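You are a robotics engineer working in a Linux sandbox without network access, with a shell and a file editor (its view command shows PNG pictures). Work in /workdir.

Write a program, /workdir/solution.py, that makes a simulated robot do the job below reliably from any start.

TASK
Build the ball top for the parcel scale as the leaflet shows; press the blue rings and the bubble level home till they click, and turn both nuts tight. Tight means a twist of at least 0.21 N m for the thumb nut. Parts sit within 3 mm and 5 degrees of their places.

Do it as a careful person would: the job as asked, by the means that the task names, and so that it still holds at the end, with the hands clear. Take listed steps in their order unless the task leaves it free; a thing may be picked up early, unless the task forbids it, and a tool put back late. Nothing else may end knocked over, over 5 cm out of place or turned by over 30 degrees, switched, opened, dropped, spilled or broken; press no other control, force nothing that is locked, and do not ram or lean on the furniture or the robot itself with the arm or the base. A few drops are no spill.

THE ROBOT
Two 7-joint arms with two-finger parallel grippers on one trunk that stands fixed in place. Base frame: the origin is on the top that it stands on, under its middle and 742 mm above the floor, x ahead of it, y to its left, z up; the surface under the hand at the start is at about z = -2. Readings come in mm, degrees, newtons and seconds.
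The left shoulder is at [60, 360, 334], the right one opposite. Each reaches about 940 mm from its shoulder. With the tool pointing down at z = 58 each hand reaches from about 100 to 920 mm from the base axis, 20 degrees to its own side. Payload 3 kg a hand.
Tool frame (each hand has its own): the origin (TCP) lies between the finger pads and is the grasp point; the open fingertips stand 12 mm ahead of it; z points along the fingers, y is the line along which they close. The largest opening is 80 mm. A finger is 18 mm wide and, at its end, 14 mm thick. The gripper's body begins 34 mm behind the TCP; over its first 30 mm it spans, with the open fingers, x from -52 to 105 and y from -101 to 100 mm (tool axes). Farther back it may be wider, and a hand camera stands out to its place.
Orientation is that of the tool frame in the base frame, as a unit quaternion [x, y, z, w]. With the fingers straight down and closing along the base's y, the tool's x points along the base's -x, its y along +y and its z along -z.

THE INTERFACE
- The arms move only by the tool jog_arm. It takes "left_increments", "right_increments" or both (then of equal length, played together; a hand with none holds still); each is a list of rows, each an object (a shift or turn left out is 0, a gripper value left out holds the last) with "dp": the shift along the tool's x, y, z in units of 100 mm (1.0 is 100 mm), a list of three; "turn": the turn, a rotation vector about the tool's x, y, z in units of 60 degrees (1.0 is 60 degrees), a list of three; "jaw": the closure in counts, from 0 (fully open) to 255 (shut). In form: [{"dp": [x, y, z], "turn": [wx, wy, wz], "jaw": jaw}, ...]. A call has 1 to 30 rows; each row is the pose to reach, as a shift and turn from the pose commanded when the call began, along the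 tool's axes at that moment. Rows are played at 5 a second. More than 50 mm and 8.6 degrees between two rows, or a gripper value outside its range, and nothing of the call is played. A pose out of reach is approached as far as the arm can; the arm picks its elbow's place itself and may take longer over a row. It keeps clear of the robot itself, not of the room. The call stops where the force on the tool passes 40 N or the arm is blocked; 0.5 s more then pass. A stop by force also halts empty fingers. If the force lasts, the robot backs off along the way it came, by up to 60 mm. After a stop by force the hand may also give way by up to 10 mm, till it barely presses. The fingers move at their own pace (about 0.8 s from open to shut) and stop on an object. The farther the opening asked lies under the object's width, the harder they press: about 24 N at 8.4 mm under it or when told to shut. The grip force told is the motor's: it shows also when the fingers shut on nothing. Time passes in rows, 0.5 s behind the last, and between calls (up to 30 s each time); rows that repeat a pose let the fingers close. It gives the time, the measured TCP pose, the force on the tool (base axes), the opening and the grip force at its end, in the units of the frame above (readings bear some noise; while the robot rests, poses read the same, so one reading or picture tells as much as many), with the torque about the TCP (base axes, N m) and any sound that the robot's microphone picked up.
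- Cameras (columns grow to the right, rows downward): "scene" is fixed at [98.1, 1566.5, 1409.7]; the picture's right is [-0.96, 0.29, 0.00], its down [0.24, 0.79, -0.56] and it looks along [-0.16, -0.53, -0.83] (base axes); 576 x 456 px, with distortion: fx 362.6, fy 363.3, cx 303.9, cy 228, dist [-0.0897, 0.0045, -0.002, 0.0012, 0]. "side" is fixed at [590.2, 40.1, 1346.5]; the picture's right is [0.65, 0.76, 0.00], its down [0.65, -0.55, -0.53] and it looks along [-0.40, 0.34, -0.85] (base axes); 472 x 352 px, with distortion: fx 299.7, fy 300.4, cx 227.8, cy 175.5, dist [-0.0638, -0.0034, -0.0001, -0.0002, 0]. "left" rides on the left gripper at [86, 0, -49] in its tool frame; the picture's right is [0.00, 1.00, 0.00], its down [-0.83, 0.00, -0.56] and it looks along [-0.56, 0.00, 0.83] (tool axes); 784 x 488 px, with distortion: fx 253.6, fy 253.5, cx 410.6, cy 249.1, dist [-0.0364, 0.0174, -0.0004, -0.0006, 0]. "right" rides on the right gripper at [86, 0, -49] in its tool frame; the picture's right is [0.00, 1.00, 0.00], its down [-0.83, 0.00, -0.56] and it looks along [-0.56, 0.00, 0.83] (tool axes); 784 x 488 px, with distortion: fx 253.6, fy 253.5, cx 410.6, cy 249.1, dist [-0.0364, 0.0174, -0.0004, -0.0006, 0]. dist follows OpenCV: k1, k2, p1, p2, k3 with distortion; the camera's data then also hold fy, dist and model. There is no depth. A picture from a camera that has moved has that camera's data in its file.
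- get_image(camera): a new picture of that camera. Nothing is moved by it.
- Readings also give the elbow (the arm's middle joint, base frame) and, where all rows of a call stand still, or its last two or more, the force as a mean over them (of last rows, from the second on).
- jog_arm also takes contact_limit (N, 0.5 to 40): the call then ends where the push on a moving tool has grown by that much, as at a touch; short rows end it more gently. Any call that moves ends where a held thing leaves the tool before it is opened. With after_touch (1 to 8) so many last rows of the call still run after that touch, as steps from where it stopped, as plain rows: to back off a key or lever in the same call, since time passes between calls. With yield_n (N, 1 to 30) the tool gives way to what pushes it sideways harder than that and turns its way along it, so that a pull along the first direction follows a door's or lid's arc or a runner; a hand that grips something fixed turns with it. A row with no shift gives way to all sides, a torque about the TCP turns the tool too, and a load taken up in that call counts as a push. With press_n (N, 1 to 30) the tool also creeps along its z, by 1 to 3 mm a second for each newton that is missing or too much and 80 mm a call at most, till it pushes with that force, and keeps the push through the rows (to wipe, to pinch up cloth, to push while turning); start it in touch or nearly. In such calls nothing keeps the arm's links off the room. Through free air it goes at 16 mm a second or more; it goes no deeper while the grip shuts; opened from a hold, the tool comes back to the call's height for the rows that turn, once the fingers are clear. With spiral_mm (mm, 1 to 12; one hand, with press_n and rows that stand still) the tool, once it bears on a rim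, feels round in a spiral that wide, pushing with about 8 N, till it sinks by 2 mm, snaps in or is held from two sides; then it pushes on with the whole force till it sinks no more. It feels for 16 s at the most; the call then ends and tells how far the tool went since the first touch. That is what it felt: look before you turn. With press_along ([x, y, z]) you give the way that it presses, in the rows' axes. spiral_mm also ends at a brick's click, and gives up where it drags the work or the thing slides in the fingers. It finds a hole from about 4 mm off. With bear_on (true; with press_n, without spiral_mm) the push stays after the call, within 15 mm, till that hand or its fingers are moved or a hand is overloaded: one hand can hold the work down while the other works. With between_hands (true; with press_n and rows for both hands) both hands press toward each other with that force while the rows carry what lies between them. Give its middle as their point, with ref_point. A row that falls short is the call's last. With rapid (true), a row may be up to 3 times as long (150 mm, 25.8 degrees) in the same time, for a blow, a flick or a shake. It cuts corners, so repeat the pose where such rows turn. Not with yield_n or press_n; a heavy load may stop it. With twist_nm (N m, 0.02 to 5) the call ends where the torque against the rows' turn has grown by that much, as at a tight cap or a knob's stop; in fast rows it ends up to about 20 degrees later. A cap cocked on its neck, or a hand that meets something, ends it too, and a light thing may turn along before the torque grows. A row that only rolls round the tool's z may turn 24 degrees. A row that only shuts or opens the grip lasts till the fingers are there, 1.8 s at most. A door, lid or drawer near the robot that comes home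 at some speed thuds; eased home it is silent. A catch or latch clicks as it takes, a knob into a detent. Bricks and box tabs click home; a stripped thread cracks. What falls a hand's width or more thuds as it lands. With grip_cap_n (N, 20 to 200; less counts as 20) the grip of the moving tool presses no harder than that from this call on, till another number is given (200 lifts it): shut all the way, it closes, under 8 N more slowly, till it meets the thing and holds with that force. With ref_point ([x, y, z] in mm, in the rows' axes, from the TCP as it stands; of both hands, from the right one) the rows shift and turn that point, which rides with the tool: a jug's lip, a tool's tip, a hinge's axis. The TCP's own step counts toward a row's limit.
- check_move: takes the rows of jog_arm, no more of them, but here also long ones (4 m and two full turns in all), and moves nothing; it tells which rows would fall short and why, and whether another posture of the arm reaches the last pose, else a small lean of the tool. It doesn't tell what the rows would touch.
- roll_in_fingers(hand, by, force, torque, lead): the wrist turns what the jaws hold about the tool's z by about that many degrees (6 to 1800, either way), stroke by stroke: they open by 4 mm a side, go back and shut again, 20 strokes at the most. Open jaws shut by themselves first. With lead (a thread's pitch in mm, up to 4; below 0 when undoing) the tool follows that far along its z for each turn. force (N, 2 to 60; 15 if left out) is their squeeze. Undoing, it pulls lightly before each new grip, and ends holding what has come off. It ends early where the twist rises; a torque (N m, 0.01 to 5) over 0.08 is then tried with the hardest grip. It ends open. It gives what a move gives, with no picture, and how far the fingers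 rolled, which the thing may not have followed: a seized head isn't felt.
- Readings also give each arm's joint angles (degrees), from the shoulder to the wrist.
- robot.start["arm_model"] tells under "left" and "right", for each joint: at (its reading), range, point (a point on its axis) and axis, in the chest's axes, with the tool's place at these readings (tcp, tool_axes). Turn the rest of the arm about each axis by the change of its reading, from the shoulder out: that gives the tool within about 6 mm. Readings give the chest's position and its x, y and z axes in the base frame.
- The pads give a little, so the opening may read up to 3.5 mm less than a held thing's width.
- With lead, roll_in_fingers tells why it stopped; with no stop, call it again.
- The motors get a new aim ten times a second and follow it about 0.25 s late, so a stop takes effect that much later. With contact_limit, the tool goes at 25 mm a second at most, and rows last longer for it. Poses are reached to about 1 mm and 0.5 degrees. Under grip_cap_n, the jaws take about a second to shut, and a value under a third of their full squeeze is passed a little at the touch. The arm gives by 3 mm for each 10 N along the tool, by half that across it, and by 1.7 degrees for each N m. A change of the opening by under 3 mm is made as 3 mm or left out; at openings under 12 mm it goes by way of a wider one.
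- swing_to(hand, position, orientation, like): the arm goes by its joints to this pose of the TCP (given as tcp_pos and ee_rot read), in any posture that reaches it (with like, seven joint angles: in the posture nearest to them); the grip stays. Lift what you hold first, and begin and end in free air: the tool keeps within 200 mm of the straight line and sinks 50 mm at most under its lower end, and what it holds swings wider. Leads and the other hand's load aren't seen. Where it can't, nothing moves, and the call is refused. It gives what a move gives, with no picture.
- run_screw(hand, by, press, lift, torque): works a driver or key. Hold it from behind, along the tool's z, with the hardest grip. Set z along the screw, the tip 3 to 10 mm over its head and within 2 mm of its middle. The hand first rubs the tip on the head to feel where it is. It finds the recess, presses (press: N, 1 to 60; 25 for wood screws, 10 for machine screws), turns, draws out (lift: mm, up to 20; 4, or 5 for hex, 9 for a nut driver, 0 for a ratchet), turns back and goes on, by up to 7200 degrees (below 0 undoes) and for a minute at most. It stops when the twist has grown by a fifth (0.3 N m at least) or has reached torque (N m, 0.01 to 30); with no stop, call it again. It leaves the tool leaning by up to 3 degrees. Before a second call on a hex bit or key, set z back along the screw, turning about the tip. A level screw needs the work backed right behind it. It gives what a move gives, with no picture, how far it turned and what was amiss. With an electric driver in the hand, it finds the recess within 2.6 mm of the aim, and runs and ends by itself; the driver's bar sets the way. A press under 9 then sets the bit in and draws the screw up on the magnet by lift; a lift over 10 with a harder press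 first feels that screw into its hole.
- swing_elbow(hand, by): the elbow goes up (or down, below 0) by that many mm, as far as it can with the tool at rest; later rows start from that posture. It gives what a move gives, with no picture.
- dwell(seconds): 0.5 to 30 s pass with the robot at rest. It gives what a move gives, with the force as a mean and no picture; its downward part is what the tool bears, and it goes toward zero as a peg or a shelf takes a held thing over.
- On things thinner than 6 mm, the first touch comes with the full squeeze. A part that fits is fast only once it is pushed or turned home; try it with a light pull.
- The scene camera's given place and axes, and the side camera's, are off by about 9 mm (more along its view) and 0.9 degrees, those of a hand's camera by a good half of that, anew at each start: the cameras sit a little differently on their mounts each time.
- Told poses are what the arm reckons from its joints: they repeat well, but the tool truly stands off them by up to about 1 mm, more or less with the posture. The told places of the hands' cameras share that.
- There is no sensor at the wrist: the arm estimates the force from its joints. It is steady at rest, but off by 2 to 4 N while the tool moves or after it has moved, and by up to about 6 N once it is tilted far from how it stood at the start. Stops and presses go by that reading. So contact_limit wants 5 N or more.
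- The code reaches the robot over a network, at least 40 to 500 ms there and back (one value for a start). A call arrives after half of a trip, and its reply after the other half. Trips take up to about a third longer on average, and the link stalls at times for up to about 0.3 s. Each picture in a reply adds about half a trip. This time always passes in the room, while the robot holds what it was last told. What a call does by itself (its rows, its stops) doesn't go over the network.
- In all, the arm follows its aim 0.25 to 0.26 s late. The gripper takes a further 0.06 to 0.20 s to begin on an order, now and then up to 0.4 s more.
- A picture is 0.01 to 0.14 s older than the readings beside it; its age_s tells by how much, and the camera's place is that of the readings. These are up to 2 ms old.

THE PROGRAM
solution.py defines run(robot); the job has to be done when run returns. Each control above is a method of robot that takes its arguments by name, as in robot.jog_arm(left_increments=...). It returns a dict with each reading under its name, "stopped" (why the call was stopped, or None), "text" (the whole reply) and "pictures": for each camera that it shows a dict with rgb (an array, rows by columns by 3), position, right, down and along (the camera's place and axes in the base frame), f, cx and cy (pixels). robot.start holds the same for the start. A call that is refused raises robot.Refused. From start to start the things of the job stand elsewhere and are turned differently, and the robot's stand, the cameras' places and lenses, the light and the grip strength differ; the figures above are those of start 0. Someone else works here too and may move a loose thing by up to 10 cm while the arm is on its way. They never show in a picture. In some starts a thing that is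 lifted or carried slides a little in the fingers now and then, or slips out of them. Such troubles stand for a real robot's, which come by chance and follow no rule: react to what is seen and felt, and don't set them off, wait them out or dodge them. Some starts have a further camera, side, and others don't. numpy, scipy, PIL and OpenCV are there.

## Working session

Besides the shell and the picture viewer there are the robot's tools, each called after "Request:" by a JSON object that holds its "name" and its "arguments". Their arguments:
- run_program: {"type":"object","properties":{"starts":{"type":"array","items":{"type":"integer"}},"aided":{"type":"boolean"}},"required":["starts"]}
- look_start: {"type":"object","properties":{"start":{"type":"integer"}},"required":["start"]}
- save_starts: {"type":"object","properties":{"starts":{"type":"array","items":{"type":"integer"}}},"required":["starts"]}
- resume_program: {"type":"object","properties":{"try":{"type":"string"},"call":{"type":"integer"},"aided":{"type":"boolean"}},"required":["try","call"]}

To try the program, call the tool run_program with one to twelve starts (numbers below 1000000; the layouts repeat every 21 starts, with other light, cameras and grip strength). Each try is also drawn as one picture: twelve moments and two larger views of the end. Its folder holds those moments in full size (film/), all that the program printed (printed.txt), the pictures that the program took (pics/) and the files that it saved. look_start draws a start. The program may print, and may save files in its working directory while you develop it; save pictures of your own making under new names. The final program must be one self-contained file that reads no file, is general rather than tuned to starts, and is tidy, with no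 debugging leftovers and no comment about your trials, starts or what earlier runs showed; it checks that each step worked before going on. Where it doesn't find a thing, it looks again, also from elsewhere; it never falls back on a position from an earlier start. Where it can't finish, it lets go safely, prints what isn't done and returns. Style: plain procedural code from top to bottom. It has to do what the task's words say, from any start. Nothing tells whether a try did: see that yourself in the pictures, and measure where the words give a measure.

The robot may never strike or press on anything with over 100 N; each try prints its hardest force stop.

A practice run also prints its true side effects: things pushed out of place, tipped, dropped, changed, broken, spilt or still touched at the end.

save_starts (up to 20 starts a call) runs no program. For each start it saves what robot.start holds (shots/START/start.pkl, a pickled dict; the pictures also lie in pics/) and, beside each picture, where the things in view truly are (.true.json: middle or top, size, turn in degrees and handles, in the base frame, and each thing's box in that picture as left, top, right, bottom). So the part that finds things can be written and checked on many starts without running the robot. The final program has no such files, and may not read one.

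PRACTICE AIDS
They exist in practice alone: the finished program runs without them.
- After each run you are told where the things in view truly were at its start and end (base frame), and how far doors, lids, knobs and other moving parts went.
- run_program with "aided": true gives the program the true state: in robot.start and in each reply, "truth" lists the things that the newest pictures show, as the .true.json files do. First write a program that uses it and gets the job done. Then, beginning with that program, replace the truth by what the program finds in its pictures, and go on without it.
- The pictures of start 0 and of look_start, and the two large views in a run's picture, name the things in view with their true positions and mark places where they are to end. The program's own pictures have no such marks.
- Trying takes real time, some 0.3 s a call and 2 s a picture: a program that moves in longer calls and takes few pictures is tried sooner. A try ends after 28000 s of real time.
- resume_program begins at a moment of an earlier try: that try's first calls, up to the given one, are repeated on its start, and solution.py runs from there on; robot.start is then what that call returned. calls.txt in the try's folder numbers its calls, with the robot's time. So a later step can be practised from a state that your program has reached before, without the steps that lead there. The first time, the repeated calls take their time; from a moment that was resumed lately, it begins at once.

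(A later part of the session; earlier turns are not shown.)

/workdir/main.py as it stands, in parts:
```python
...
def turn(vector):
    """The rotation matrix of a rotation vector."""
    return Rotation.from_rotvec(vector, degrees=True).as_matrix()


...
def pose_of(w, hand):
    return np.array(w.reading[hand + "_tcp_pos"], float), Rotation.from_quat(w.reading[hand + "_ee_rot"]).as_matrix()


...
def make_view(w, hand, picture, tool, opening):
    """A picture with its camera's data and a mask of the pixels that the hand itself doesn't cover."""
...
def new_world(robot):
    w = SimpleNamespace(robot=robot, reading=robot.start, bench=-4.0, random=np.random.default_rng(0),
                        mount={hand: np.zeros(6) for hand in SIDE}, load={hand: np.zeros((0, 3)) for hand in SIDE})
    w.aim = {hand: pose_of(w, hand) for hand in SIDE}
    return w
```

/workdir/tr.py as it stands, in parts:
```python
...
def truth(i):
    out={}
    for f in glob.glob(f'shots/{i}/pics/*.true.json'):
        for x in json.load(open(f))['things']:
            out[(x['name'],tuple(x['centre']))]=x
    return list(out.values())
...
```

```bash
cd /workdir && cat src/*.py
```

```text
"""Builds the ball top: cups, balls, rings, bubble level, stop bar and thumb nuts, in the leaflet's order.

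Lengths are in mm, angles in degrees, places in the base frame unless a name says otherwise.
"""
from types import SimpleNamespace

import cv2
import numpy as np
from scipy.optimize import least_squares
from scipy.spatial.transform import Rotation

UP = np.array([0.0, 0.0, 1.0])
TOOL_DOWN = np.diag([-1.0, 1.0, -1.0])

# The right arm as (link offset, joint offset, twist) per joint; the left arm is its mirror image.
LINKS = [(0, 334, 0), (0, 0, -90), (0, 316, 90), (82.5, 0, 90), (-82.5, 384, -90), (0, 0, 90), (88, 207, 90)]
JOINT_SIGN = np.array([1, 1, 1, -1, 1, -1, 1])
JOINT_ZERO = np.array([0, 0, 0, 0, 0, 180, 180])
JOINT_RANGE = np.array([[-164, -99, -164, 6, -164, -33, -209], [164, 99, 164, 174, 164, 179, 119]], float)
EASY_POSTURE = np.array([0, -10, 0, 130, 0, 50, -20], float)
SIDE = {"left": 1, "right": -1}
OTHER = {"left": "right", "right": "left"}
# Spheres that wrap an arm: (link, x, y, z in that link's frame, radius). Link 6 is the tool frame.
SPHERES = np.array([
    (0, 0, -75, 0, 62), (0, 0, -30, -20, 62), (0, 0, -35, -70, 60), (0, 0, -5, -120, 60), (0, 0, 0, -170, 60),
    (1, 0, 0, 75, 62), (1, 0, -20, 30, 62), (1, 0, -70, 35, 60), (1, 0, -120, 5, 60), (1, 0, -170, 0, 60),
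    (2, 0, 0, -100, 60), (2, 30, 25, -50, 58), (2, 82, 60, 0, 57),
    (3, 0, 0, 0, 57), (3, 0, 0, 60, 57), (3, -50, 45, 25, 58), (3, -82, 95, 0, 60),
    (4, 0, 0, -220, 60), (4, 0, 50, -175, 50), (4, 0, 80, -125, 36), (4, 0, 90, -70, 38), (4, 0, 70, 0, 60),
    (5, 0, 0, 0, 54), (5, 85, -10, 0, 52), (5, 85, 35, 0, 54),
    (6, 0, 0, -135, 52), (6, 0, 55, -125, 36), (6, 0, -55, -125, 36), (6, 0, 72, -66, 40), (6, 0, -72, -66, 40),
    (6, 0, 25, -66, 42), (6, 0, -25, -66, 42), (6, 50, 0, -85, 28), (6, 90, 0, -62, 34), (6, 0, 0, -15, 32)], float)
FIRST_WRIST_SPHERE, FIRST_HAND_SPHERE = 20, 25
# Spheres that wrap the arms' bases and the mast between them.
FIXED_SPHERES = np.array(
    [(x, y, z, r) for y in (360, -360) for x, z, r in ((60, 35, 74), (60, 95, 68), (-20, 40, 85))]
    + [(0, 0, 20, 64), (55, 0, 90, 32), (0, 0, 90, 38), (-80, 0, 90, 45), (-130, 0, 890, 90)]
    + [(-15 - 0.24 * rise, 0, 100 + rise, 36) for rise in range(50, 800, 50)], float)
CAMERA_IN_TOOL, CAMERA_SLANT = np.array([86.0, 0.0, -49.0]), 34.0
FINGERTIP = 12.0

# Height maps of the bench.
CELL, MAP_CORNER, MAP_SHAPE = 3.0, np.array([-450.0, -900.0]), (600, 780)
MARGINS = (3, 7, 14, 28)
LEAFLET_HEIGHT = 270.0

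# The platter, in its own frame; heights count from the bench.
PLATTER_HALF, PLATTER_TOP, STUD_TOP = np.array([120.0, 85.0]), 30.0, 67.0
CUP_HOLES = [(-80, 20), (80, 20), (0, -8), (-80, -52), (80, -52)]
LEVEL_HOLE = (0, -63)
STUDS = [(-90, 70), (90, 70)]
CUP_HOLE_RADIUS, LEVEL_HOLE_RADIUS = 15.35, 10.5


# ---------------------------------------------------------------- geometry and kinematics

def unit(v):
    v = np.asarray(v, float)
    return v / (np.linalg.norm(v, axis=-1, keepdims=True) + 1e-12)


def turn(vector):
    """The rotation matrix of a rotation vector."""
    return Rotation.from_rotvec(vector, degrees=True).as_matrix()


def turn_vector(matrix):
    return Rotation.from_matrix(matrix).as_rotvec(degrees=True)


def tool_axes(yaw, pitch=0.0):
    """Fingers down, the camera facing along yaw; a positive pitch makes the camera look more steeply."""
    return turn([0, 0, yaw]) @ turn([0, pitch, 0]) @ TOOL_DOWN


def heading(v):
    return np.degrees(np.arctan2(v[1], v[0]))


def shoulder(hand):
    return np.array([60.0, 360.0 * SIDE[hand], 0.0])


def link_frames(hand, joints):
    """Origins (n, 7, 3) and axes (n, 7, 3, 3) of the links; the last link is the tool."""
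    angles = np.radians(np.atleast_2d(joints) * JOINT_SIGN + JOINT_ZERO) * -SIDE[hand]
    cos, sin = np.cos(angles)[..., None], np.sin(angles)[..., None]
    x, y, z = np.eye(3)[:, None] * np.ones((len(angles), 1))
    origin, origins, axes = shoulder(hand), [], []
    for i, (offset, length, twist) in enumerate(LINKS):
        if twist:
            way = np.sign(twist) * -SIDE[hand]
            y, z = way * z, -way * y
        origin = origin + offset * x + length * z
        x, y = cos[:, i] * x + sin[:, i] * y, cos[:, i] * y - sin[:, i] * x
        origins.append(origin)
        axes.append(np.stack([x, y, z], -1))
    return np.stack(origins, 1), np.stack(axes, 1)


def solve_joints(hand, joints, places, axes, steps, ease=0.0):
    """Damped inverse kinematics for many poses at once; ease draws the joints away from their ends."""
    joints = np.array(np.atleast_2d(joints), float)
    low, high = JOINT_RANGE[0] + 1.5, JOINT_RANGE[1] - 1.5
    for step in range(steps + 1):
        origins, frames = link_frames(hand, joints)
        twist = np.radians(turn_vector(axes @ frames[:, 6].transpose(0, 2, 1)))
        error = np.hstack([(places - origins[:, 6]) / 300, twist])
        if step == steps:
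            break
        spin = frames[..., 2] * (JOINT_SIGN * -SIDE[hand])[:, None]
        effect = np.concatenate([np.cross(spin, origins[:, 6:] - origins) / 300, spin], 2)
        drift = np.zeros_like(joints)
        if step < steps - 6:
            push = np.clip(low + 20 - joints, 0, None) - np.clip(joints - high + 20, 0, None)
            drift = ease * np.radians(push + (EASY_POSTURE - joints) * [0, 0.1, 0.3, 0, 0.1, 0, 0])
        wanted = error - np.einsum("njk,nj->nk", effect, drift)
        normal = effect.transpose(0, 2, 1) @ effect + 3e-4 * np.eye(6)
        change = np.degrees(drift + (effect @ np.linalg.solve(normal, wanted[..., None]))[..., 0])
        change /= np.maximum(np.abs(change).max(1, keepdims=True) / 20, 1)
        joints = np.clip(joints + change, low, high)
    return joints, np.linalg.norm(error, axis=1) < 0.001


def arm_spheres(hand, origins, frames):
    link, local = SPHERES[:, 0].astype(int), SPHERES[:, 1:4] * [1, -SIDE[hand], 1]
    return origins[:, link] + (frames[:, link] @ local[..., None])[..., 0]


# ---------------------------------------------------------------- clearance and planning

def cells(points):
    index = np.rint((np.asarray(points)[..., :2] - MAP_CORNER) / CELL).astype(int)
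    return np.clip(index[..., 0], 0, MAP_SHAPE[0] - 1), np.clip(index[..., 1], 0, MAP_SHAPE[1] - 1)


def map_points():
    return MAP_CORNER + CELL * np.stack(np.indices(MAP_SHAPE), -1)


def grow(heights, radius):
    reach = np.arange(-int(radius / CELL + 0.5), int(radius / CELL + 0.5) + 1) * CELL
    return cv2.dilate(heights, (np.hypot(*np.meshgrid(reach, reach)) <= radius + CELL / 2).astype(np.uint8))


def set_obstacles(w, heights):
    """Keeps a height map, grown by each of the margins for the hand and by a link's radius for the arm."""
    heights = heights.astype(np.float32)
    w.hand_maps = [grow(np.where(heights > 0, heights + 0.7 * m, 0).astype(np.float32), m) for m in MARGINS]
    w.arm_map = np.maximum(grow(heights, 40) + 62, grow(heights, 66) + 35)


def hand_outline(opening):
    """Points on the underside and the flanks of the hand, in the tool frame."""
    finger = [(0, 12), (7, 12), (14, 12), (14, 0), (15, -10), (21, -22), (28, -34)]
    camera = [(42, -72), (56, -64), (70, -52), (79, -46), (88, -41), (97, -55), (107, -70)]
    points = [(x, s * (opening / 2 + y), z) for s in (1, -1) for x in (-9, 0, 9) for y, z in finger]
    points += [(x, y, -34) for x in (-16, -5, 5, 16) for y in np.linspace(-90, 90, 17)]
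    points += [(x, y, -52) for x in (-21, 21) for y in np.linspace(-90, 90, 13)]
    points += [(x, y, -52) for x in (-20, -7, 7, 20) for y in (-102, 102)]
    points += [(x, y, -90) for x in (-31, 31) for y in (-100, 0, 100)]
    points += [(x, y, z) for y in (-19, -6, 6, 19) for x, z in camera]
    points += [(x, y, -35) for x in (-29, -41, -53) for y in (-11, 0, 11)]
    return np.array(points, float)


def hand_room(w, places, axes, outline):
    """For each tool pose, how many of the margins the outline keeps from all things; 0 is a collision."""
    points = places[:, None] + outline @ axes.transpose(0, 2, 1)
    index, height = cells(points), points[..., 2] - w.bench
    return sum((height > grown[index]).all(1).astype(int) for grown in w.hand_maps)


def sphere_gap(centres, radii, others, other_radii):
    square = (centres ** 2).sum(-1)[..., None] + (others ** 2).sum(-1)[..., None, :]
    distance = np.sqrt(np.maximum(square - 2 * centres @ np.swapaxes(others, -1, -2), 0))
    return (distance - radii[:, None] - other_radii).min((-1, -2))


def arm_gap(w, hand, joints):
    """For each posture, the least gap from the arm to the robot's other parts and to the room."""
    centres, radii = arm_spheres(hand, *link_frames(hand, joints)), SPHERES[:, 4]
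    other = arm_spheres(OTHER[hand], *link_frames(OTHER[hand], joints_of(w, OTHER[hand])))[0]
    wrist, palm = FIRST_WRIST_SPHERE, FIRST_HAND_SPHERE
    links = centres[:, 10:palm + 1]
    return np.min([sphere_gap(centres[:, wrist:], radii[wrist:], centres[:, :10], radii[:10]),
                   sphere_gap(centres[:, palm:], radii[palm:], centres[:, 10:19], radii[10:19]),
                   sphere_gap(centres[:, 10:], radii[10:], FIXED_SPHERES[:, :3], FIXED_SPHERES[:, 3]),
                   sphere_gap(centres[:, 10:], radii[10:], other, radii + 10),
                   (links[..., 2] - w.bench - w.arm_map[cells(links)]).min(1)], 0)


def joints_of(w, hand):
    return np.array(w.reading[hand + "_joint angles"], float)


def pose_of(w, hand):
    return np.array(w.reading[hand + "_tcp_pos"], float), Rotation.from_quat(w.reading[hand + "_ee_rot"]).as_matrix()


def find_postures(w, hand, places, axes, retreat, seeds=14):
    """Clear postures for tool poses, from which the tool can also go straight back by retreat.

    Gives the index of each one's pose, its joints at the pose and after the retreat, and how awkward it is.
    """
    index = np.repeat(np.arange(len(places)), seeds)
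    places, axes, retreat = places[index], axes[index], np.broadcast_to(retreat, (len(places), 3))[index]
    start = EASY_POSTURE + w.random.uniform(-1, 1, (len(index), 7)) * [0, 40, 90, 30, 160, 40, 0]
    start[::seeds] = EASY_POSTURE
    start[:, 0] = -SIDE[hand] * heading((places - shoulder(hand)).T) - start[:, 2]
    roll = start[:, 0] + start[:, 2] - start[:, 4] + SIDE[hand] * heading(-axes[:, :, 0].T)
    start[:, 6] = (roll + 225) % 360 - 225
    start[1::seeds] = joints_of(w, hand)
    low, good = solve_joints(hand, start, places, axes, 45, ease=0.3)
    index, low, places, axes, retreat = (a[good] for a in (index, low, places, axes, retreat))
    if not len(index):
        return index, low, low, np.zeros(0)
    high, gap, good = low, arm_gap(w, hand, low), np.ones(len(index), bool)
    for share in (0.25, 0.5, 0.75, 1.0) if retreat.any() else ():
        high, reached = solve_joints(hand, high, places + share * retreat, axes, 4)
        gap, good = np.minimum(gap, arm_gap(w, hand, high)), good & reached
    spare = np.minimum(np.minimum(low, high) - JOINT_RANGE[0], JOINT_RANGE[1] - np.maximum(low, high))
    bend = np.minimum(low, high)[:, 3]
    good &= (gap > 2) & (spare.min(1) > 2) & (bend > 36) & (np.abs(high - low).max(1) < 50)
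    cost = (np.clip(1 - spare / [20, 20, 20, 8, 20, 12, 25], 0, 1).sum(1) + np.clip(1 - gap / 30, 0, 1)
            + np.clip((55 - bend) / 20, 0, 1) + np.abs(high - low).max(1) / 100
            + np.abs(high[:, [2, 4]]).sum(1) / 250 + np.abs(high - joints_of(w, hand)).max(1) / 300)
    return index[good], low[good], high[good], cost[good]


def way_cost(w, hand, stops, outline):
    """The cost of swinging through these postures one after the other; infinite if something is in the way."""
    sweeps = np.abs(np.diff(stops, axis=0)).max(1)
    legs = [np.linspace(a, b, int(sweep) + 3) for a, b, sweep in zip(stops, stops[1:], sweeps)]
    joints = np.vstack(legs)
    origins, frames = link_frames(hand, joints)
    room = hand_room(w, origins[:, 6], frames[:, 6], outline)
    from_ends = np.abs(joints[:, None] - joints[[0, -1]]).max(2)
    if (room < np.where(from_ends < 8, np.minimum(room[[0, -1]], 2), 3).min(1)).any():
        return np.inf
    gap = arm_gap(w, hand, joints)
    if gap.min() < min(10, gap[0] - 1, gap[-1] - 1):
        return np.inf
    for track in np.split(origins[:, 6], np.cumsum([len(leg) for leg in legs])[:-1]):
        astray = np.linalg.norm(track - np.linspace(track[0], track[-1], len(track)), axis=1).max()
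        if astray > 180 or track[:, 2].min() < track[[0, -1], 2].min() - 40:
            return np.inf
    return sweeps.sum() / 100 + 0.5 * len(stops) + origins[:, 6, 2].max() / 100 + 2 * np.mean(room < 4)


def find_way(w, hand, goal, outline):
    """Postures to swing through to reach the goal: straight, over raised poses or by a detour."""
    ends = np.array([joints_of(w, hand), goal])
    if np.isfinite(way_cost(w, hand, ends, outline)):
        return ends[1:]
    between = np.array([ends[0], ends.mean(0), ends[1]])
    origins, frames = link_frames(hand, between)
    ways, raised = [], [between]
    for rise in (35, 80, 160, 260):
        lifted = solve_joints(hand, raised[-1], origins[:, 6] + rise * UP, frames[:, 6], 12)[0]
        raised.append(lifted)
        ways += [lifted[pick] for pick in ([0], [1], [2], [0, 2], [0, 1, 2])]
    for spread in (0, 15, 30, 50, 70):
        for _ in range(60 if spread else 0):
            lifted = raised[w.random.integers(1, len(raised))].copy()
            lifted[1] += w.random.uniform(0, 1) * (EASY_POSTURE - lifted[1]) * [0, 1, 1, 1, 1, 1, 0]
            lifted[1] = np.clip(lifted[1] + w.random.normal(0, spread / 2, 7), JOINT_RANGE[0] + 5, JOINT_RANGE[1] - 5)
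            ways.append(lifted[[w.random.random() < 0.5, True, w.random.random() < 0.5]])
        costs = [way_cost(w, hand, np.vstack([ends[:1], way, ends[1:]]), outline) for way in ways]
        if np.isfinite(min(costs)):
            return np.vstack([ways[int(np.argmin(costs))], ends[1:]])
        ways = []
    return None


# ---------------------------------------------------------------- motion

def jaw_counts(opening):
    return int(np.clip(round(255 * (1 - opening / 80)), 0, 255))


def play(w, hand, rows, **options):
    """Plays rows, keeps track of the commanded pose and tells whether they all ran."""
    place, axes = w.aim[hand]
    w.reading = w.robot.jog_arm(**{hand + "_increments": rows}, **options)
    whole = not w.reading["stopped"] and "out of reach" not in w.reading["text"]
    shift = axes @ np.array(rows[-1].get("dp", (0, 0, 0))) * 100
    if whole and "press_n" not in options:
        w.aim[hand] = place + shift, axes @ turn(np.array(rows[-1].get("turn", (0, 0, 0))) * 60)
    elif "on the row's line" in w.reading["text"] and "twist_nm" not in options:
        w.aim[hand] = place + unit(shift) * (unit(shift) @ (pose_of(w, hand)[0] - place)), axes
    else:
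        w.aim[hand] = pose_of(w, hand)
    return whole


def move(w, hand, place, axes=None, speed=150.0, opening=None, **options):
    """Goes straight to a pose, at a speed in mm a second."""
    while True:
        start, start_axes = w.aim[hand]
        shift = start_axes.T @ (place - start)
        twist = np.zeros(3) if axes is None else turn_vector(start_axes.T @ axes)
        count = int(max(np.linalg.norm(shift) * 5 / speed, np.linalg.norm(twist) / 8)) + 1
        rows = [{"dp": (shift * k / count / 100).tolist(), "turn": (twist * k / count / 60).tolist()}
                for k in range(1, min(count, 30) + 1)]
        if opening is not None:
            rows[0]["jaw"] = jaw_counts(opening)
        whole = play(w, hand, rows, **options)
        if count <= 30 or not whole:
            return whole


def shift_by(w, hand, shift, **options):
    return move(w, hand, w.aim[hand][0] + shift, **options)


def set_opening(w, hand, opening):
    play(w, hand, [{"jaw": jaw_counts(opening)}])
    return w.reading[hand + "_opening"]


def swing(w, hand, goal):
    """Swings the arm, with whatever it holds, to a posture; tells whether it got there."""
    for _ in range(3):
        outline = np.vstack([hand_outline(w.reading[hand + "_opening"]), w.load[hand]])
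        way = find_way(w, hand, goal, outline)
        if way is None:
            return False
        for joints in way:
            origins, frames = link_frames(hand, joints)
            try:
                w.reading = w.robot.swing_to(hand=hand, position=origins[0, 6].tolist(), like=joints.tolist(),
                                             orientation=Rotation.from_matrix(frames[0, 6]).as_quat().tolist())
            except w.robot.Refused:
                return False
            if w.reading["stopped"]:
                w.aim[hand] = pose_of(w, hand)
                return False
            w.aim[hand] = origins[0, 6], frames[0, 6]
            if np.abs(joints_of(w, hand) - joints).max() > 12:
                break
        else:
            return True
    return False


def park(w, hand):
    """Takes a hand up and out to its own side."""
    posture = np.array([-65.0, -25.0, 0.0, 135.0, 0.0, 70.0, -20.0])
    return np.abs(joints_of(w, hand) - posture).max() < 12 or swing(w, hand, posture)


def look_at(w, hand, spot, height, yaw, slant=12.0):
    """Takes a picture of a spot on the bench from that height, facing about along yaw; None if out of reach."""
    options = [(yaw + a, s) for a in (0, 20, -20, 45, -45, 80, -80, 125, -125, 180) for s in (slant, 0, 24, 36, 48)]
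    axes = np.array([tool_axes(y, CAMERA_SLANT - 8 - s) for y, s in options])
    sight = np.array([turn([0, 0, y]) @ [np.tan(np.radians(s)), 0, -1] for y, s in options])
    places = np.array([spot[0], spot[1], w.bench]) - height * sight - axes @ CAMERA_IN_TOOL
    usable = np.flatnonzero(hand_room(w, places, axes, hand_outline(80)) >= 3)
    if not len(usable):
        return None
    index, joints, _, cost = find_postures(w, hand, places[usable], axes[usable], 0.0, seeds=6)
    cost += (np.abs(np.array(options) - [yaw, slant]) @ [1 / 60, 1 / 20])[usable[index]]
    for k in np.argsort(cost)[:4]:
        if swing(w, hand, joints[k]):
            return take_picture(w, hand)
    return None


# ---------------------------------------------------------------- cameras

def take_picture(w, hand):
    picture = w.robot.get_image(camera=hand)["pictures"][hand]
    return make_view(w, hand, picture, pose_of(w, hand), w.reading[hand + "_opening"])


def make_view(w, hand, picture, tool, opening):
    """A picture with its camera's data and a mask of the pixels that the hand itself doesn't cover."""
    told_axes = Rotation.from_matrix(np.array([picture["right"], picture["down"], picture["along"]]).T).as_matrix()
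    view = SimpleNamespace(hand=hand, tool=tool, mount=w.mount[hand], told_axes=told_axes,
                           told_place=np.array(picture["position"], float),
                           focal=np.array([picture["f"], picture.get("fy", picture["f"])]),
                           middle=np.array([picture["cx"], picture["cy"]]),
                           distortion=np.array(picture.get("dist", np.zeros(5)), float))
    rgb = np.asarray(picture["rgb"])[..., :3].astype(np.float32)
    view.clear = np.zeros(rgb.shape[:2], np.float32)
    view.clear[4:-4, 4:-4] = 1
    slack = 1.0 if w.mount[hand].any() else 6.0
    blocks = [[(16 + slack, y, z) for y in (-110, 110) for z in (-33 + slack, -50)]]
    for side in (1, -1):
        for section in ([(1, 14, 12), (1, 15, -11)], [(6, 15, -9), (10, 29, -34)]):
            blocks.append([(x, side * (opening / 2 + y), z + slack) for x in (-10, 10)
                           for inner, outer, z in section for y in (inner - slack, outer + slack)])
    for block in blocks:
        corners = project(view, tool[0] + np.array(block) @ tool[1].T)
        cv2.fillConvexPoly(view.clear, cv2.convexHull(np.rint(corners).astype(np.int32)), 0)
    seen = rgb[::4, ::4][view.clear[::4, ::4] > 0] + 1
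    bright = seen[seen.sum(1) >= np.median(seen.sum(1))]
    cast = np.median(bright / bright.mean(1, keepdims=True), 0)
    view.rgb = cv2.GaussianBlur(rgb * (135 / np.median(bright) / cast).astype(np.float32), (0, 0), 0.7)
    return view


def camera_pose(view, mount=None):
    """The camera's true place and axes: the told ones, corrected by a shift and a turn on the mount."""
    mount = view.mount if mount is None else mount
    return view.told_place + view.told_axes @ mount[:3], view.told_axes @ turn(mount[3:])


def project(view, points, mount=None):
    place, axes = camera_pose(view, mount)
    local = (points - place) @ axes
    depth = np.maximum(local[..., 2], 0.3 * np.hypot(local[..., 0], local[..., 1]) + 1e-6)
    x, y = local[..., 0] / depth, local[..., 1] / depth
    k1, k2, p1, p2, k3 = view.distortion
    r = x * x + y * y
    radial = 1 + r * (k1 + r * (k2 + r * k3))
    bent = [x * radial + 2 * p1 * x * y + p2 * (r + 2 * x * x), y * radial + p1 * (r + 2 * y * y) + 2 * p2 * x * y]
    return np.stack(bent, -1) * view.focal + view.middle


def sight_lines(view, pixels):
    matrix = np.array([[view.focal[0], 0, view.middle[0]], [0, view.focal[1], view.middle[1]], [0, 0, 1]])
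    flat = cv2.undistortPoints(np.array(pixels, float).reshape(-1, 1, 2), matrix, view.distortion)[:, 0]
    return np.c_[flat, np.ones(len(flat))] @ camera_pose(view)[1].T


def sample(image, pixels, interpolation=cv2.INTER_LINEAR):
    """The image's values at a two-dimensional array of pixels; 0 outside."""
    return cv2.remap(image, pixels.astype(np.float32), None, interpolation)


def new_world(robot):
    w = SimpleNamespace(robot=robot, reading=robot.start, bench=-4.0, random=np.random.default_rng(0),
                        mount={hand: np.zeros(6) for hand in SIDE}, load={hand: np.zeros((0, 3)) for hand in SIDE})
    w.aim = {hand: pose_of(w, hand) for hand in SIDE}
    return w
```

```bash
cd /workdir && cat solution.py log.py tr.py cam.py t1.py mont.py build.sh
```

```text
import sys; sys.path.insert(0,'/workdir')
from main import *
from log import Log
def run(robot):
    robot=Log(robot); w=new_world(robot)
    P=[t for t in robot.start['truth'] if 'platter' in t['name']][0]
    set_obstacles(w,np.full(MAP_SHAPE,LEAFLET_HEIGHT))
    for h in SIDE: move(w,h,np.r_[w.aim[h][0][:2],350])
    robot.note(park(w,'right'))
    for spot,yaw in (((400,420),0),((380,150),-15)): look_at(w,'left',spot,390,yaw)
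    c=np.array(P['centre'][:2]); yaw=(P['yaw']+58)%90-58; R=turn([0,0,yaw])[:2,:2]
    for off in ((-150,-250),(60,-330),(90,-170),(90,0),(90,170),(60,330),(-150,250),(-170,0)):
        look_at(w,'left',c+R@off,370,yaw)
    H=np.where(np.linalg.norm(map_points()-c,axis=-1)<200,70,np.minimum(70+(np.linalg.norm(map_points()-c,axis=-1)-200)*1.2,270))
    set_obstacles(w,H)
    for a,s in ((0,0),(-70,26),(70,26),(0,40)): look_at(w,'left',c,200,yaw+a,s)
"""dev: logging proxy round the robot; saves views with readings"""
import numpy as np, pickle, time
np.set_printoptions(precision=1,suppress=True,linewidth=200)
class Log:
    def __init__(s,robot):
        s._r=robot; s.Refused=robot.Refused; s.start=robot.start
        if 'left_tcp_pos' not in s.start: s.start=robot.dwell(seconds=.5)
        s.last=s.start; s.f=open('log.txt','w'); s.n=0; s.t0=time.time(); s.meta=[]
    def note(s,*a): print(*a,file=s.f,flush=True)
    def __getattr__(s,name):
        def call(**kw):
            s.n+=1
            h=kw.get('hand') or kw.get('camera') or ('left' if 'left_increments' in kw else 'right')
            try: r=getattr(s._r,name)(**kw)
            except s.Refused as e: s.note(s.n,name,h,'REFUSED',e,np.array(kw.get('position',0)),np.array(kw.get('like',0))); raise
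            if name=='get_image':
                p=r['pictures'][h]
                s.meta.append(dict(n=s.n,hand=h,pic={k:v for k,v in p.items() if k!='rgb'},reading={k:v for k,v in s.last.items() if k.startswith(('left_','right_'))},truth=r.get('truth')))
                pickle.dump(s.meta,open('meta.pkl','wb')); s.note(s.n,'pic',len(s.meta)-1,h)
            elif h+'_tcp_pos' in r:
                s.last=r
                extra=[l.replace('the commanded pose','cp').replace('the force on the tool','F')[:110] for l in r['text'].split('\n') if not l.startswith(('left_','right_','chest','time','head','left joints','right joints','stops so far'))]
                s.note(s.n,f"{r['time']:.0f}s/{time.time()-s.t0:.0f}",name[:5],h[0],*[f'{k[:5]}={v}' for k,v in kw.items() if isinstance(v,(int,float))],np.array(r[h+'_tcp_pos']),'F',np.array(r[h+'_wrist_force']).round().astype(int),'Mz',r[h+'_moment'][2],'op',r[h+'_opening'],'q',np.round(r[h+'_joint angles']).astype(int),
                       ('dq %.0f'%np.abs(np.array(kw['like'])-r[h+'_joint angles']).max()) if 'like' in kw else '',*extra)
            return r
        return call
import json, glob
def truth(i):
    out={}
    for f in glob.glob(f'shots/{i}/pics/*.true.json'):
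        for x in json.load(open(f))['things']:
            out[(x['name'],tuple(x['centre']))]=x
    return list(out.values())
if __name__=='__main__':
    from collections import Counter
    for i in range(23):
        t=truth(i)
        print(i, dict(Counter(x['name'] for x in t)), [(x['name'],x['tilt'],x['size']) for x in t if x['tilt'] and x['name']!='steel ball'])
    print(set((x['name'],tuple(x['size'])) for i in range(23) for x in truth(i)))
    print(set(k for i in range(23) for x in truth(i) for k in x))
import numpy as np, cv2, json
from scipy.spatial.transform import Rotation as Rot
from scipy.optimize import least_squares
from scipy.ndimage import map_coordinates
def load(f):
    d=json.load(open(f.replace('.png','.json'))); d['rgb']=cv2.imread(f)[:,:,::-1].copy()
    d['R0']=Rot.from_matrix(np.array([d['right'],d['down'],d['along']]).T).as_matrix(); d['p0']=np.array(d['position'],float)
    d['g']=cv2.GaussianBlur(d['rgb'].astype(np.float32),(0,0),0.7)
    return d
def pose(d,m): return d['p0']+d['R0']@m[:3], d['R0']@Rot.from_rotvec(m[3:]/100).as_matrix()
def proj(d,P,m=np.zeros(6)):
    p,R=pose(d,m); c=(P-p)@R; z=np.maximum(c[...,2],1); x=c[...,0]/z; y=c[...,1]/z
    k1,k2,p1,p2,k3=d['dist']; r=np.minimum(x*x+y*y,9); s=1+r*(k1+r*(k2+r*k3))
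    return np.stack([d['f']*(x*s+2*p1*x*y+p2*(r+2*x*x))+d['cx'], d['fy']*(y*s+p1*(r+2*y*y)+2*p2*x*y)+d['cy']],-1)
def back(d,uv,z,m=np.zeros(6)):
    p,R=pose(d,m); K=np.array([[d['f'],0,d['cx']],[0,d['fy'],d['cy']],[0,0,1]])
    n=cv2.undistortPoints(np.array(uv,float).reshape(-1,1,2),K,np.array(d['dist'],float))[:,0]
    r=np.c_[n,np.ones(len(n))]@R.T
    return p+r*((z-p[2])/r[:,2:])
def ortho(d,c,yaw,z,half,res,m=np.zeros(6)):
    a=np.radians(yaw); u=np.array([np.cos(a),np.sin(a),0]); v=np.array([-u[1],u[0],0])
    X,Y=np.meshgrid(np.arange(-half[0],half[0],res),-np.arange(-half[1],half[1],res))
    uv=proj(d,np.array([c[0],c[1],z])+X[...,None]*u+Y[...,None]*v,m).astype(np.float32)
    return cv2.remap(d['rgb'],uv[...,0],uv[...,1],cv2.INTER_CUBIC)
def circ(c,r,n=40):
    a=np.arange(n)*2*np.pi/n; N=np.c_[np.cos(a),np.sin(a),0*a]
    return np.array(c)+r*N, np.c_[-N[:,1],N[:,0],0*a]
def seg(a,b,n):
    a=np.array(a,float);b=np.array(b,float); t=(np.arange(n)+.5)/n
    return a+np.outer(t,b-a), np.tile((b-a)/np.linalg.norm(b-a),(n,1))
def edges(d,P,T,m,reach,thr=1.5):
    uv=proj(d,P,m); t=proj(d,P+T*.1,m)-uv; t/=np.linalg.norm(t,axis=1,keepdims=True)+1e-9; n=np.c_[-t[:,1],t[:,0]]
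    s=np.arange(-reach-1,reach+1.01,.5)
    prof=0
    for o in(-1,0,1):
        q=(uv[:,None]+s[None,:,None]*n[:,None]+o*t[:,None]).astype(np.float32)
        prof=prof+cv2.remap(d['g'],q[...,0],q[...,1],cv2.INTER_CUBIC)/3
    g=np.linalg.norm(prof[:,2:]-prof[:,:-2],axis=2)/3**.5; s=s[1:-1]
    k=1+np.argmax((g*np.exp(-.5*(s/reach)**2))[:,1:-1]*((g[:,1:-1]>=g[:,2:])&(g[:,1:-1]>=g[:,:-2])),1); i=np.arange(len(P))
    a,b,c=g[i,k-1],g[i,k],g[i,k+1]; off=s[k]+.25*np.clip((a-c)/(a-2*b+c-1e-9),-1,1)
    H,W=d['g'].shape[:2]
    ok=(b>thr)&(uv[:,0]>8)&(uv[:,0]<W-8)&(uv[:,1]>8)&(uv[:,1]<H-30)
    return uv+off[:,None]*n,n,ok*np.minimum(b/6,1)
from cam import *
np.set_printoptions(precision=2,suppress=True,linewidth=150)
ds=[load(f'runs/005_start1/pics/{k}_left.png') for k in ('002','005','010','016')]
def model(g):
    parts=[circ((sx*g[0],y,0),g[5]) for sx in(1,-1) for y in (g[1],g[2])]+[circ((0,g[3],0),g[5]),circ((0,g[4],0),g[6])]
    c=[(120+g[7],85+g[7],0),(-120-g[7],85+g[7],0),(-120-g[7],-85-g[7],0),(120+g[7],-85-g[7],0)]
    parts+=[seg(c[i-1],c[i],50) for i in range(4)]
    return np.vstack([p[0] for p in parts]),np.vstack([p[1] for p in parts])
def world(x):
    P,T=model(x[10:18]); R=Rot.from_euler('z',x[3],degrees=True)
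    return R.apply(P)+x[:3],R.apply(T)
for free in (0.001,1):
  x=np.r_[404,522,18,-101,np.zeros(6),80,20,-52,-8,-63,15.3,10.3,0,np.zeros(24)]
  for reach in(10,6,3,2,2):
    P,T=world(x); E=[edges(d,P,T,x[4:10]+x[18+6*i:24+6*i],reach) for i,d in enumerate(ds)]
    def res(x):
        P,_=world(x)
        return np.concatenate([((proj(d,P,x[4:10]+x[18+6*i:24+6*i])-e[0])*e[1]).sum(1)*e[2] for i,(d,e) in enumerate(zip(ds,E))]+[x[4:10]/30,x[18:]*.3/free])
    r=least_squares(res,x,loss='cauchy',f_scale=max(reach/6,.4)); x=r.x
  print(x[:4],x[4:10],x[10:18],np.median(abs(r.fun)));print(x[18:].reshape(4,6))
import cv2,glob,sys,numpy as np
# mont.py dir first count [crop x0 y0 x1 y1 scale cols]
a=sys.argv; f=sorted(glob.glob(a[1]+'/pics/*left.png')+glob.glob(a[1]+'/pics/*right.png'),key=lambda s:int(s.split('/')[-1].split('_')[0])); f=[x for x in f if '/000_' not in x][int(a[2]):][:int(a[3])]
x0,y0,x1,y1,sc,cols=[float(v) for v in a[4:]] if len(a)>4 else (0,0,784,488,.6,3)
ims=[]
for x in f:
    im=cv2.resize(cv2.imread(x)[::-1,::-1][int(y0):int(y1),int(x0):int(x1)],None,fx=sc,fy=sc,interpolation=cv2.INTER_AREA if sc<1 else cv2.INTER_CUBIC)
    im=(255*(im/255)**.75).astype(np.uint8); cv2.putText(im,x.split('/')[-1][:-4],(3,14),0,.5,(0,255,255)); ims.append(im)
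cols=int(cols); ims+=[ims[0]*0]*(-len(ims)%cols)
cv2.imwrite('v/a.png',np.vstack([np.hstack(ims[i:i+cols]) for i in range(0,len(ims),cols)]))
cd /workdir; cat src/*.py > main.py
```

```bash
cd /workdir && python3 mont.py runs/012_start5 0 14 0 0 784 488 .62 3 && cat runs/012_start5/log.txt | cut -c1-170 | head -50
```

```text
1 2s/1 jog_a l [390.4 546.1 350.2] F [ 0 -1 -1] Mz -0.03 op 80.0 q [-29 -31   0 146   0  64 -29] 
2 2s/1 jog_a r [539.3  85.6 350.4] F [-1  0 -1] Mz 0.26 op 80.0 q [37 18  7 91 -2 70 44] 
3 5s/3 swing r [ 591.6 -460.9  429.2] F [1 0 0] Mz 0.08 op 80.0 q [ -4  -4  -6 109  -2  75  13] dq 10
4 9s/5 swing r [ 236.8 -739.   394.2] F [-1  0 -2] Mz 0.12 op 80.0 q [-65 -25   0 135   0  70 -20] dq 0
True
5 10s/5 swing l [388.8 419.7 317.6] F [1 0 1] Mz 0.1 op 80.0 q [ -9 -28   0 147  -2  75  -8] dq 0
6 pic 0 left
7 12s/7 swing l [368.7 152.6 317.6] F [2 0 0] Mz 0.0 op 80.0 q [ 31 -22   0 142   4  74  15] dq 1
8 pic 1 left
9 14s/9 swing l [118.9 129.6 297.8] F [2 0 0] Mz -0.04 op 80.0 q [ 62 -53   6 166  15  77  41] dq 2
10 pic 2 left
11 16s/11 swing l [330.1  50.9 297.6] F [0 0 0] Mz -0.03 op 80.0 q [ 47 -16  -2 140  10  66  41] dq 1
12 pic 3 left
13 18s/13 swing l [356.6 211.5 297.6] F [ 1 -1  0] Mz -0.09 op 80.0 q [ 27 -29  -4 151   4  71  23] dq 0
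14 pic 4 left
15 20s/15 swing l [353.5 381.9 297.8] F [ 0 -1  0] Mz -0.06 op 80.0 q [ -4 -36   0 155  -1  74  -3] dq 0
16 pic 5 left
17 22s/16 swing l [350.6 551.9 297.8] F [0 0 0] Mz -0.17 op 80.0 q [-28 -26  -2 148  -8  70 -25] dq 1
18 pic 6 left
19 23s/18 swing l [317.9 711.1 297.6] F [ 1 -1  0] Mz -0.02 op 80.0 q [-48 -12  -2 136 -12  66 -43] dq 0
20 pic 7 left
21 25s/20 swing l [108.8 626.3 297.4] F [ 0 -1  0] Mz -0.12 op 80.0 q [-72 -49   0 165 -14  69 -65] dq 2
22 pic 8 left
23 28s/22 swing l [-211.6  371.1  352.9] F [0 0 0] Mz 0.05 op 80.0 q [-132  -47  -38  146  -18   96 -153] dq 4
24 pic 9 left
25 31s/25 swing l [ 68.9 658.3 412.3] F [0 0 0] Mz -0.08 op 80.0 q [-70 -34 -14 136  -7  98 -77] dq 2
26 34s/26 swing l [326.7 381.2 113.7] F [0 0 0] Mz -0.01 op 80.0 q [ -6  -6   2 162  -2  50  -2] dq 2
27 pic 10 left
28 35s/28 swing l [322.4 356.8 114.6] F [ 0 -1  0] Mz -0.03 op 80.0 q [  4  -8   1 164 -11  49 -10] dq 0
29 pic 11 left
30 37s/29 swing l [305.6 423.6 114.1] F [ 0  0 -1] Mz 0.01 op 80.0 q [-19 -10  -2 167  18  47  16] dq 2
31 pic 12 left
32 38s/31 swing l [327.2 380.8 114. ] F [ 1 -1  1] Mz -0.1 op 80.0 q [-10  -6   7 162  -1  50  -2] dq 6
33 pic 13 left
```

View /workdir/v/a.png

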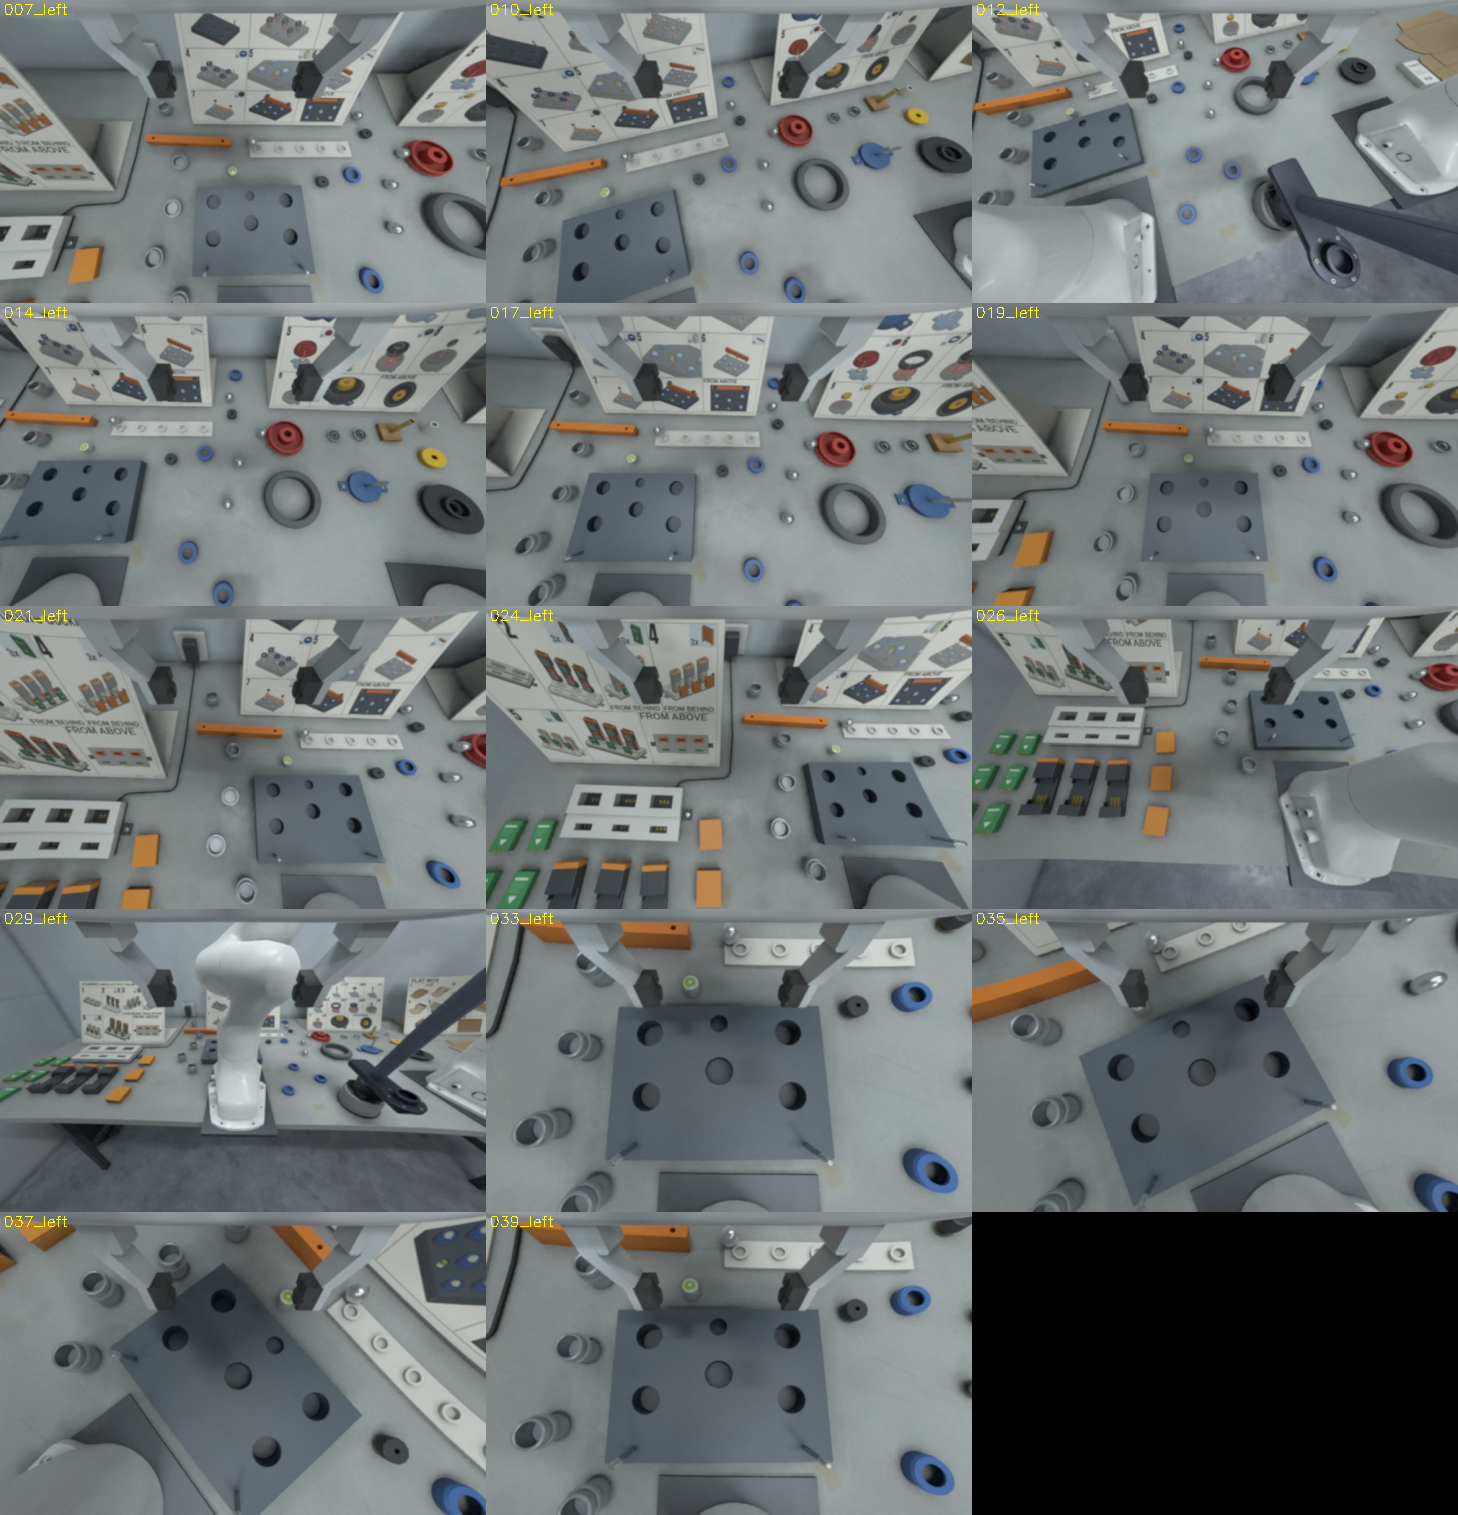

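```bash
cd /workdir && cat > ld.py <<'EOF'
"""dev: load a run's views"""
import pickle,glob,cv2,numpy as np,time,sys
from main import *
from tr import truth
np.set_printoptions(precision=2,suppress=True,linewidth=170)
def load(d,count=None):
    meta=pickle.load(open(d+'/meta.pkl','rb'))[:count]
    f=sorted(glob.glob(d+'/pics/*left.png')+glob.glob(d+'/pics/*right.png'),key=lambda s:int(s.split('/')[-1].split('_')[0])); f=[x for x in f if '/000_' not in x]
    w=new_world(SimpleNamespace(start=meta[0]['reading'])); views=[]
    for m,x in zip(meta,f):
        w.reading=m['reading']; h=m['hand']
        v=make_view(w,h,dict(m['pic'],rgb=cv2.imread(x)[:,:,::-1]),pose_of(w,h),w.reading[h+'_opening']); v.meta=m; v.file=x; views.append(v)
    return w,views
def show(ims,cols=1,name='a',sc=1):
    ims=[np.clip(i,0,255).astype(np.uint8) for i in ims]; ims=[np.dstack([i]*3) if i.ndim==2 else i for i in ims]
    ims+=[ims[0]*0]*(-len(ims)%cols)
    im=np.vstack([np.hstack(ims[i:i+cols]) for i in range(0,len(ims),cols)])[:,:,::-1]
    cv2.imwrite(f'v/{name}.png',cv2.resize(im,None,fx=sc,fy=sc,interpolation=cv2.INTER_AREA if sc<1 else cv2.INTER_CUBIC))
EOF
sh build.sh; cat > t2.py <<'EOF'
from ld import *
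w,V=load('runs/012_start5')
for t in truth(5): print(t['name'],t['centre'],t['size'],t['yaw'])
show([v.rgb*(.6+.4*v.clear[...,None])*1.2 for v in (V[5],V[10])],2)
EOF
python3 t2.py
```

```text
ball top platter [271.0, 380.0, 31.0] [240.0, 170.0, 67.0] 91.0
ball cup [212.0, 581.0, 13.0] [38.0, 38.0, 32.0] -165.0
steel ball [470.0, 367.0, 15.0] [25.0, 25.0, 25.0] 142.0
ball cup [415.0, 548.0, 13.0] [38.0, 38.0, 32.0] -174.0
steel ball [266.0, 60.0, 10.0] [25.0, 25.0, 25.0] -27.0
ball cup [140.0, 522.0, 13.0] [38.0, 38.0, 32.0] 124.0
steel ball [553.0, 61.0, 10.0] [25.0, 25.0, 25.0] -39.0
ball cup [308.0, 555.0, 13.0] [38.0, 38.0, 32.0] 55.0
steel ball [360.0, 34.0, 10.0] [25.0, 25.0, 25.0] -173.0
ball cup [571.0, 609.0, 13.0] [38.0, 38.0, 32.0] -126.0
steel ball [440.0, -25.0, 10.0] [25.0, 25.0, 25.0] 149.0
stop bar [473.0, 534.0, 10.0] [220.0, 20.0, 26.0] -93.0
retaining ring [102.0, 65.0, 3.0] [40.0, 40.0, 12.0] 65.0
retaining ring [46.0, 194.0, 3.0] [40.0, 40.0, 12.0] -95.0
retaining ring [171.0, 139.0, 3.0] [40.0, 40.0, 12.0] -19.0
retaining ring [642.0, 44.0, 3.0] [40.0, 40.0, 12.0] 35.0
```

View /workdir/v/a.png

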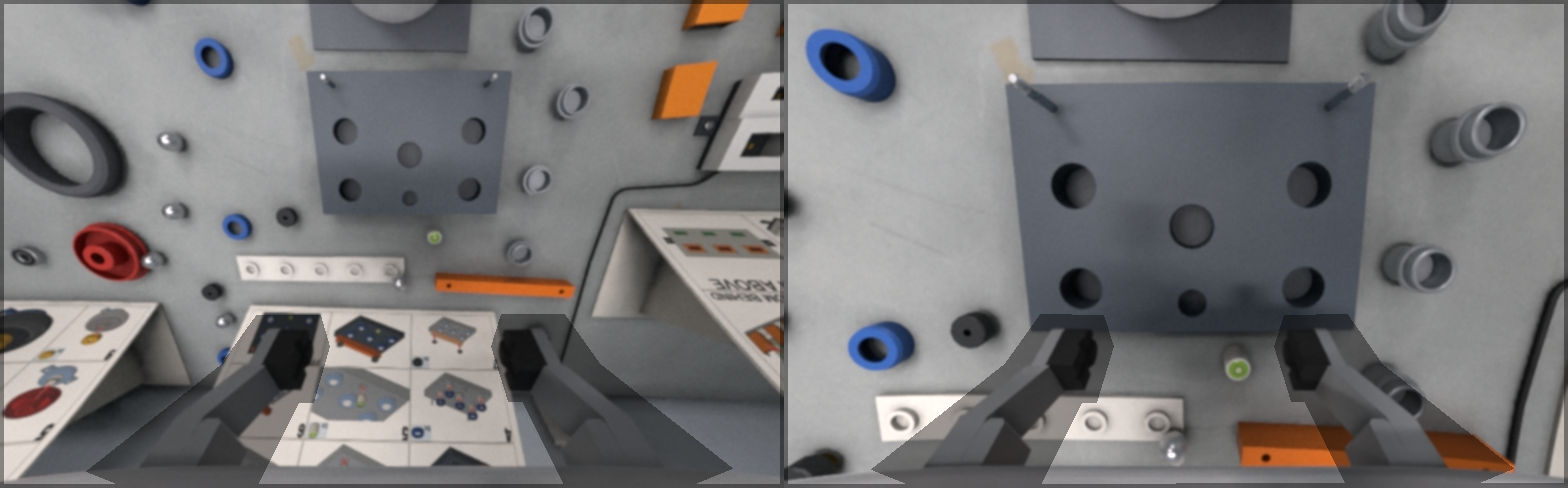

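```bash
cd /workdir && cat > t3.py <<'EOF'
from ld import *
import os
S=sorted(int(s) for s in os.listdir('shots'))
print(set((x['name'],tuple(x['size'])) for i in S for x in truth(i)))
ims=[]
for i in range(21):
    T=truth(i); P=[t for t in T if 'platter' in t['name']][0]; L=[t for t in T if 'leaflet' in t['name']]
    yaw=(P['yaw']+58)%90-58
    im=np.full((250,250,3),255,np.uint8); R=turn([0,0,yaw])[:2,:2]
    def px(p): q=(np.array(p[:2])-P['centre'][:2])@R; return (int(125-q[1]/4),int(135-q[0]/4))
    for t in T:
        if t['size'][0]>100:
            r=turn([0,0,t['yaw']])[:2,:2]; c=[px(t['centre'][:2]+r@[a*t['size'][0]/2,b*t['size'][1]/2]) for a,b in((1,1),(1,-1),(-1,-1),(-1,1))]
            cv2.polylines(im,[np.array(c)],True,(255,128,0) if 'bar' in t['name'] else (0,0,0))
        else: cv2.circle(im,px(t['centre']),int(t['size'][0]/8),{'ball cup':(128,128,128),'steel ball':(200,0,0),'retaining ring':(0,0,255)}.get(t['name'],(0,160,0)),-1)
    for s in ((60,360),(60,-360)): cv2.circle(im,px(s),18,(0,0,0))
    cv2.putText(im,f"{i} {yaw:.0f} "+' '.join('%.0f'%((l['yaw']-yaw+45)%90-45) for l in L),(3,245),0,.45,(0,0,0)); cv2.rectangle(im,(0,0),(249,249),(180,180,180)); ims.append(im)
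show(ims,7)
EOF
python3 t3.py
```

```text
{('steel ball', (25.0, 25.0, 25.0)), ('ball top leaflet', (420.0, 193.0, 265.0)), ('ball cup', (38.0, 38.0, 32.0)), ('thumb nut', (29.0, 29.0, 16.0)), ('bubble level', (20.0, 20.0, 20.0)), ('stop bar', (220.0, 20.0, 26.0)), ('ball top platter', (240.0, 170.0, 67.0)), ('retaining ring', (40.0, 40.0, 12.0))}
```

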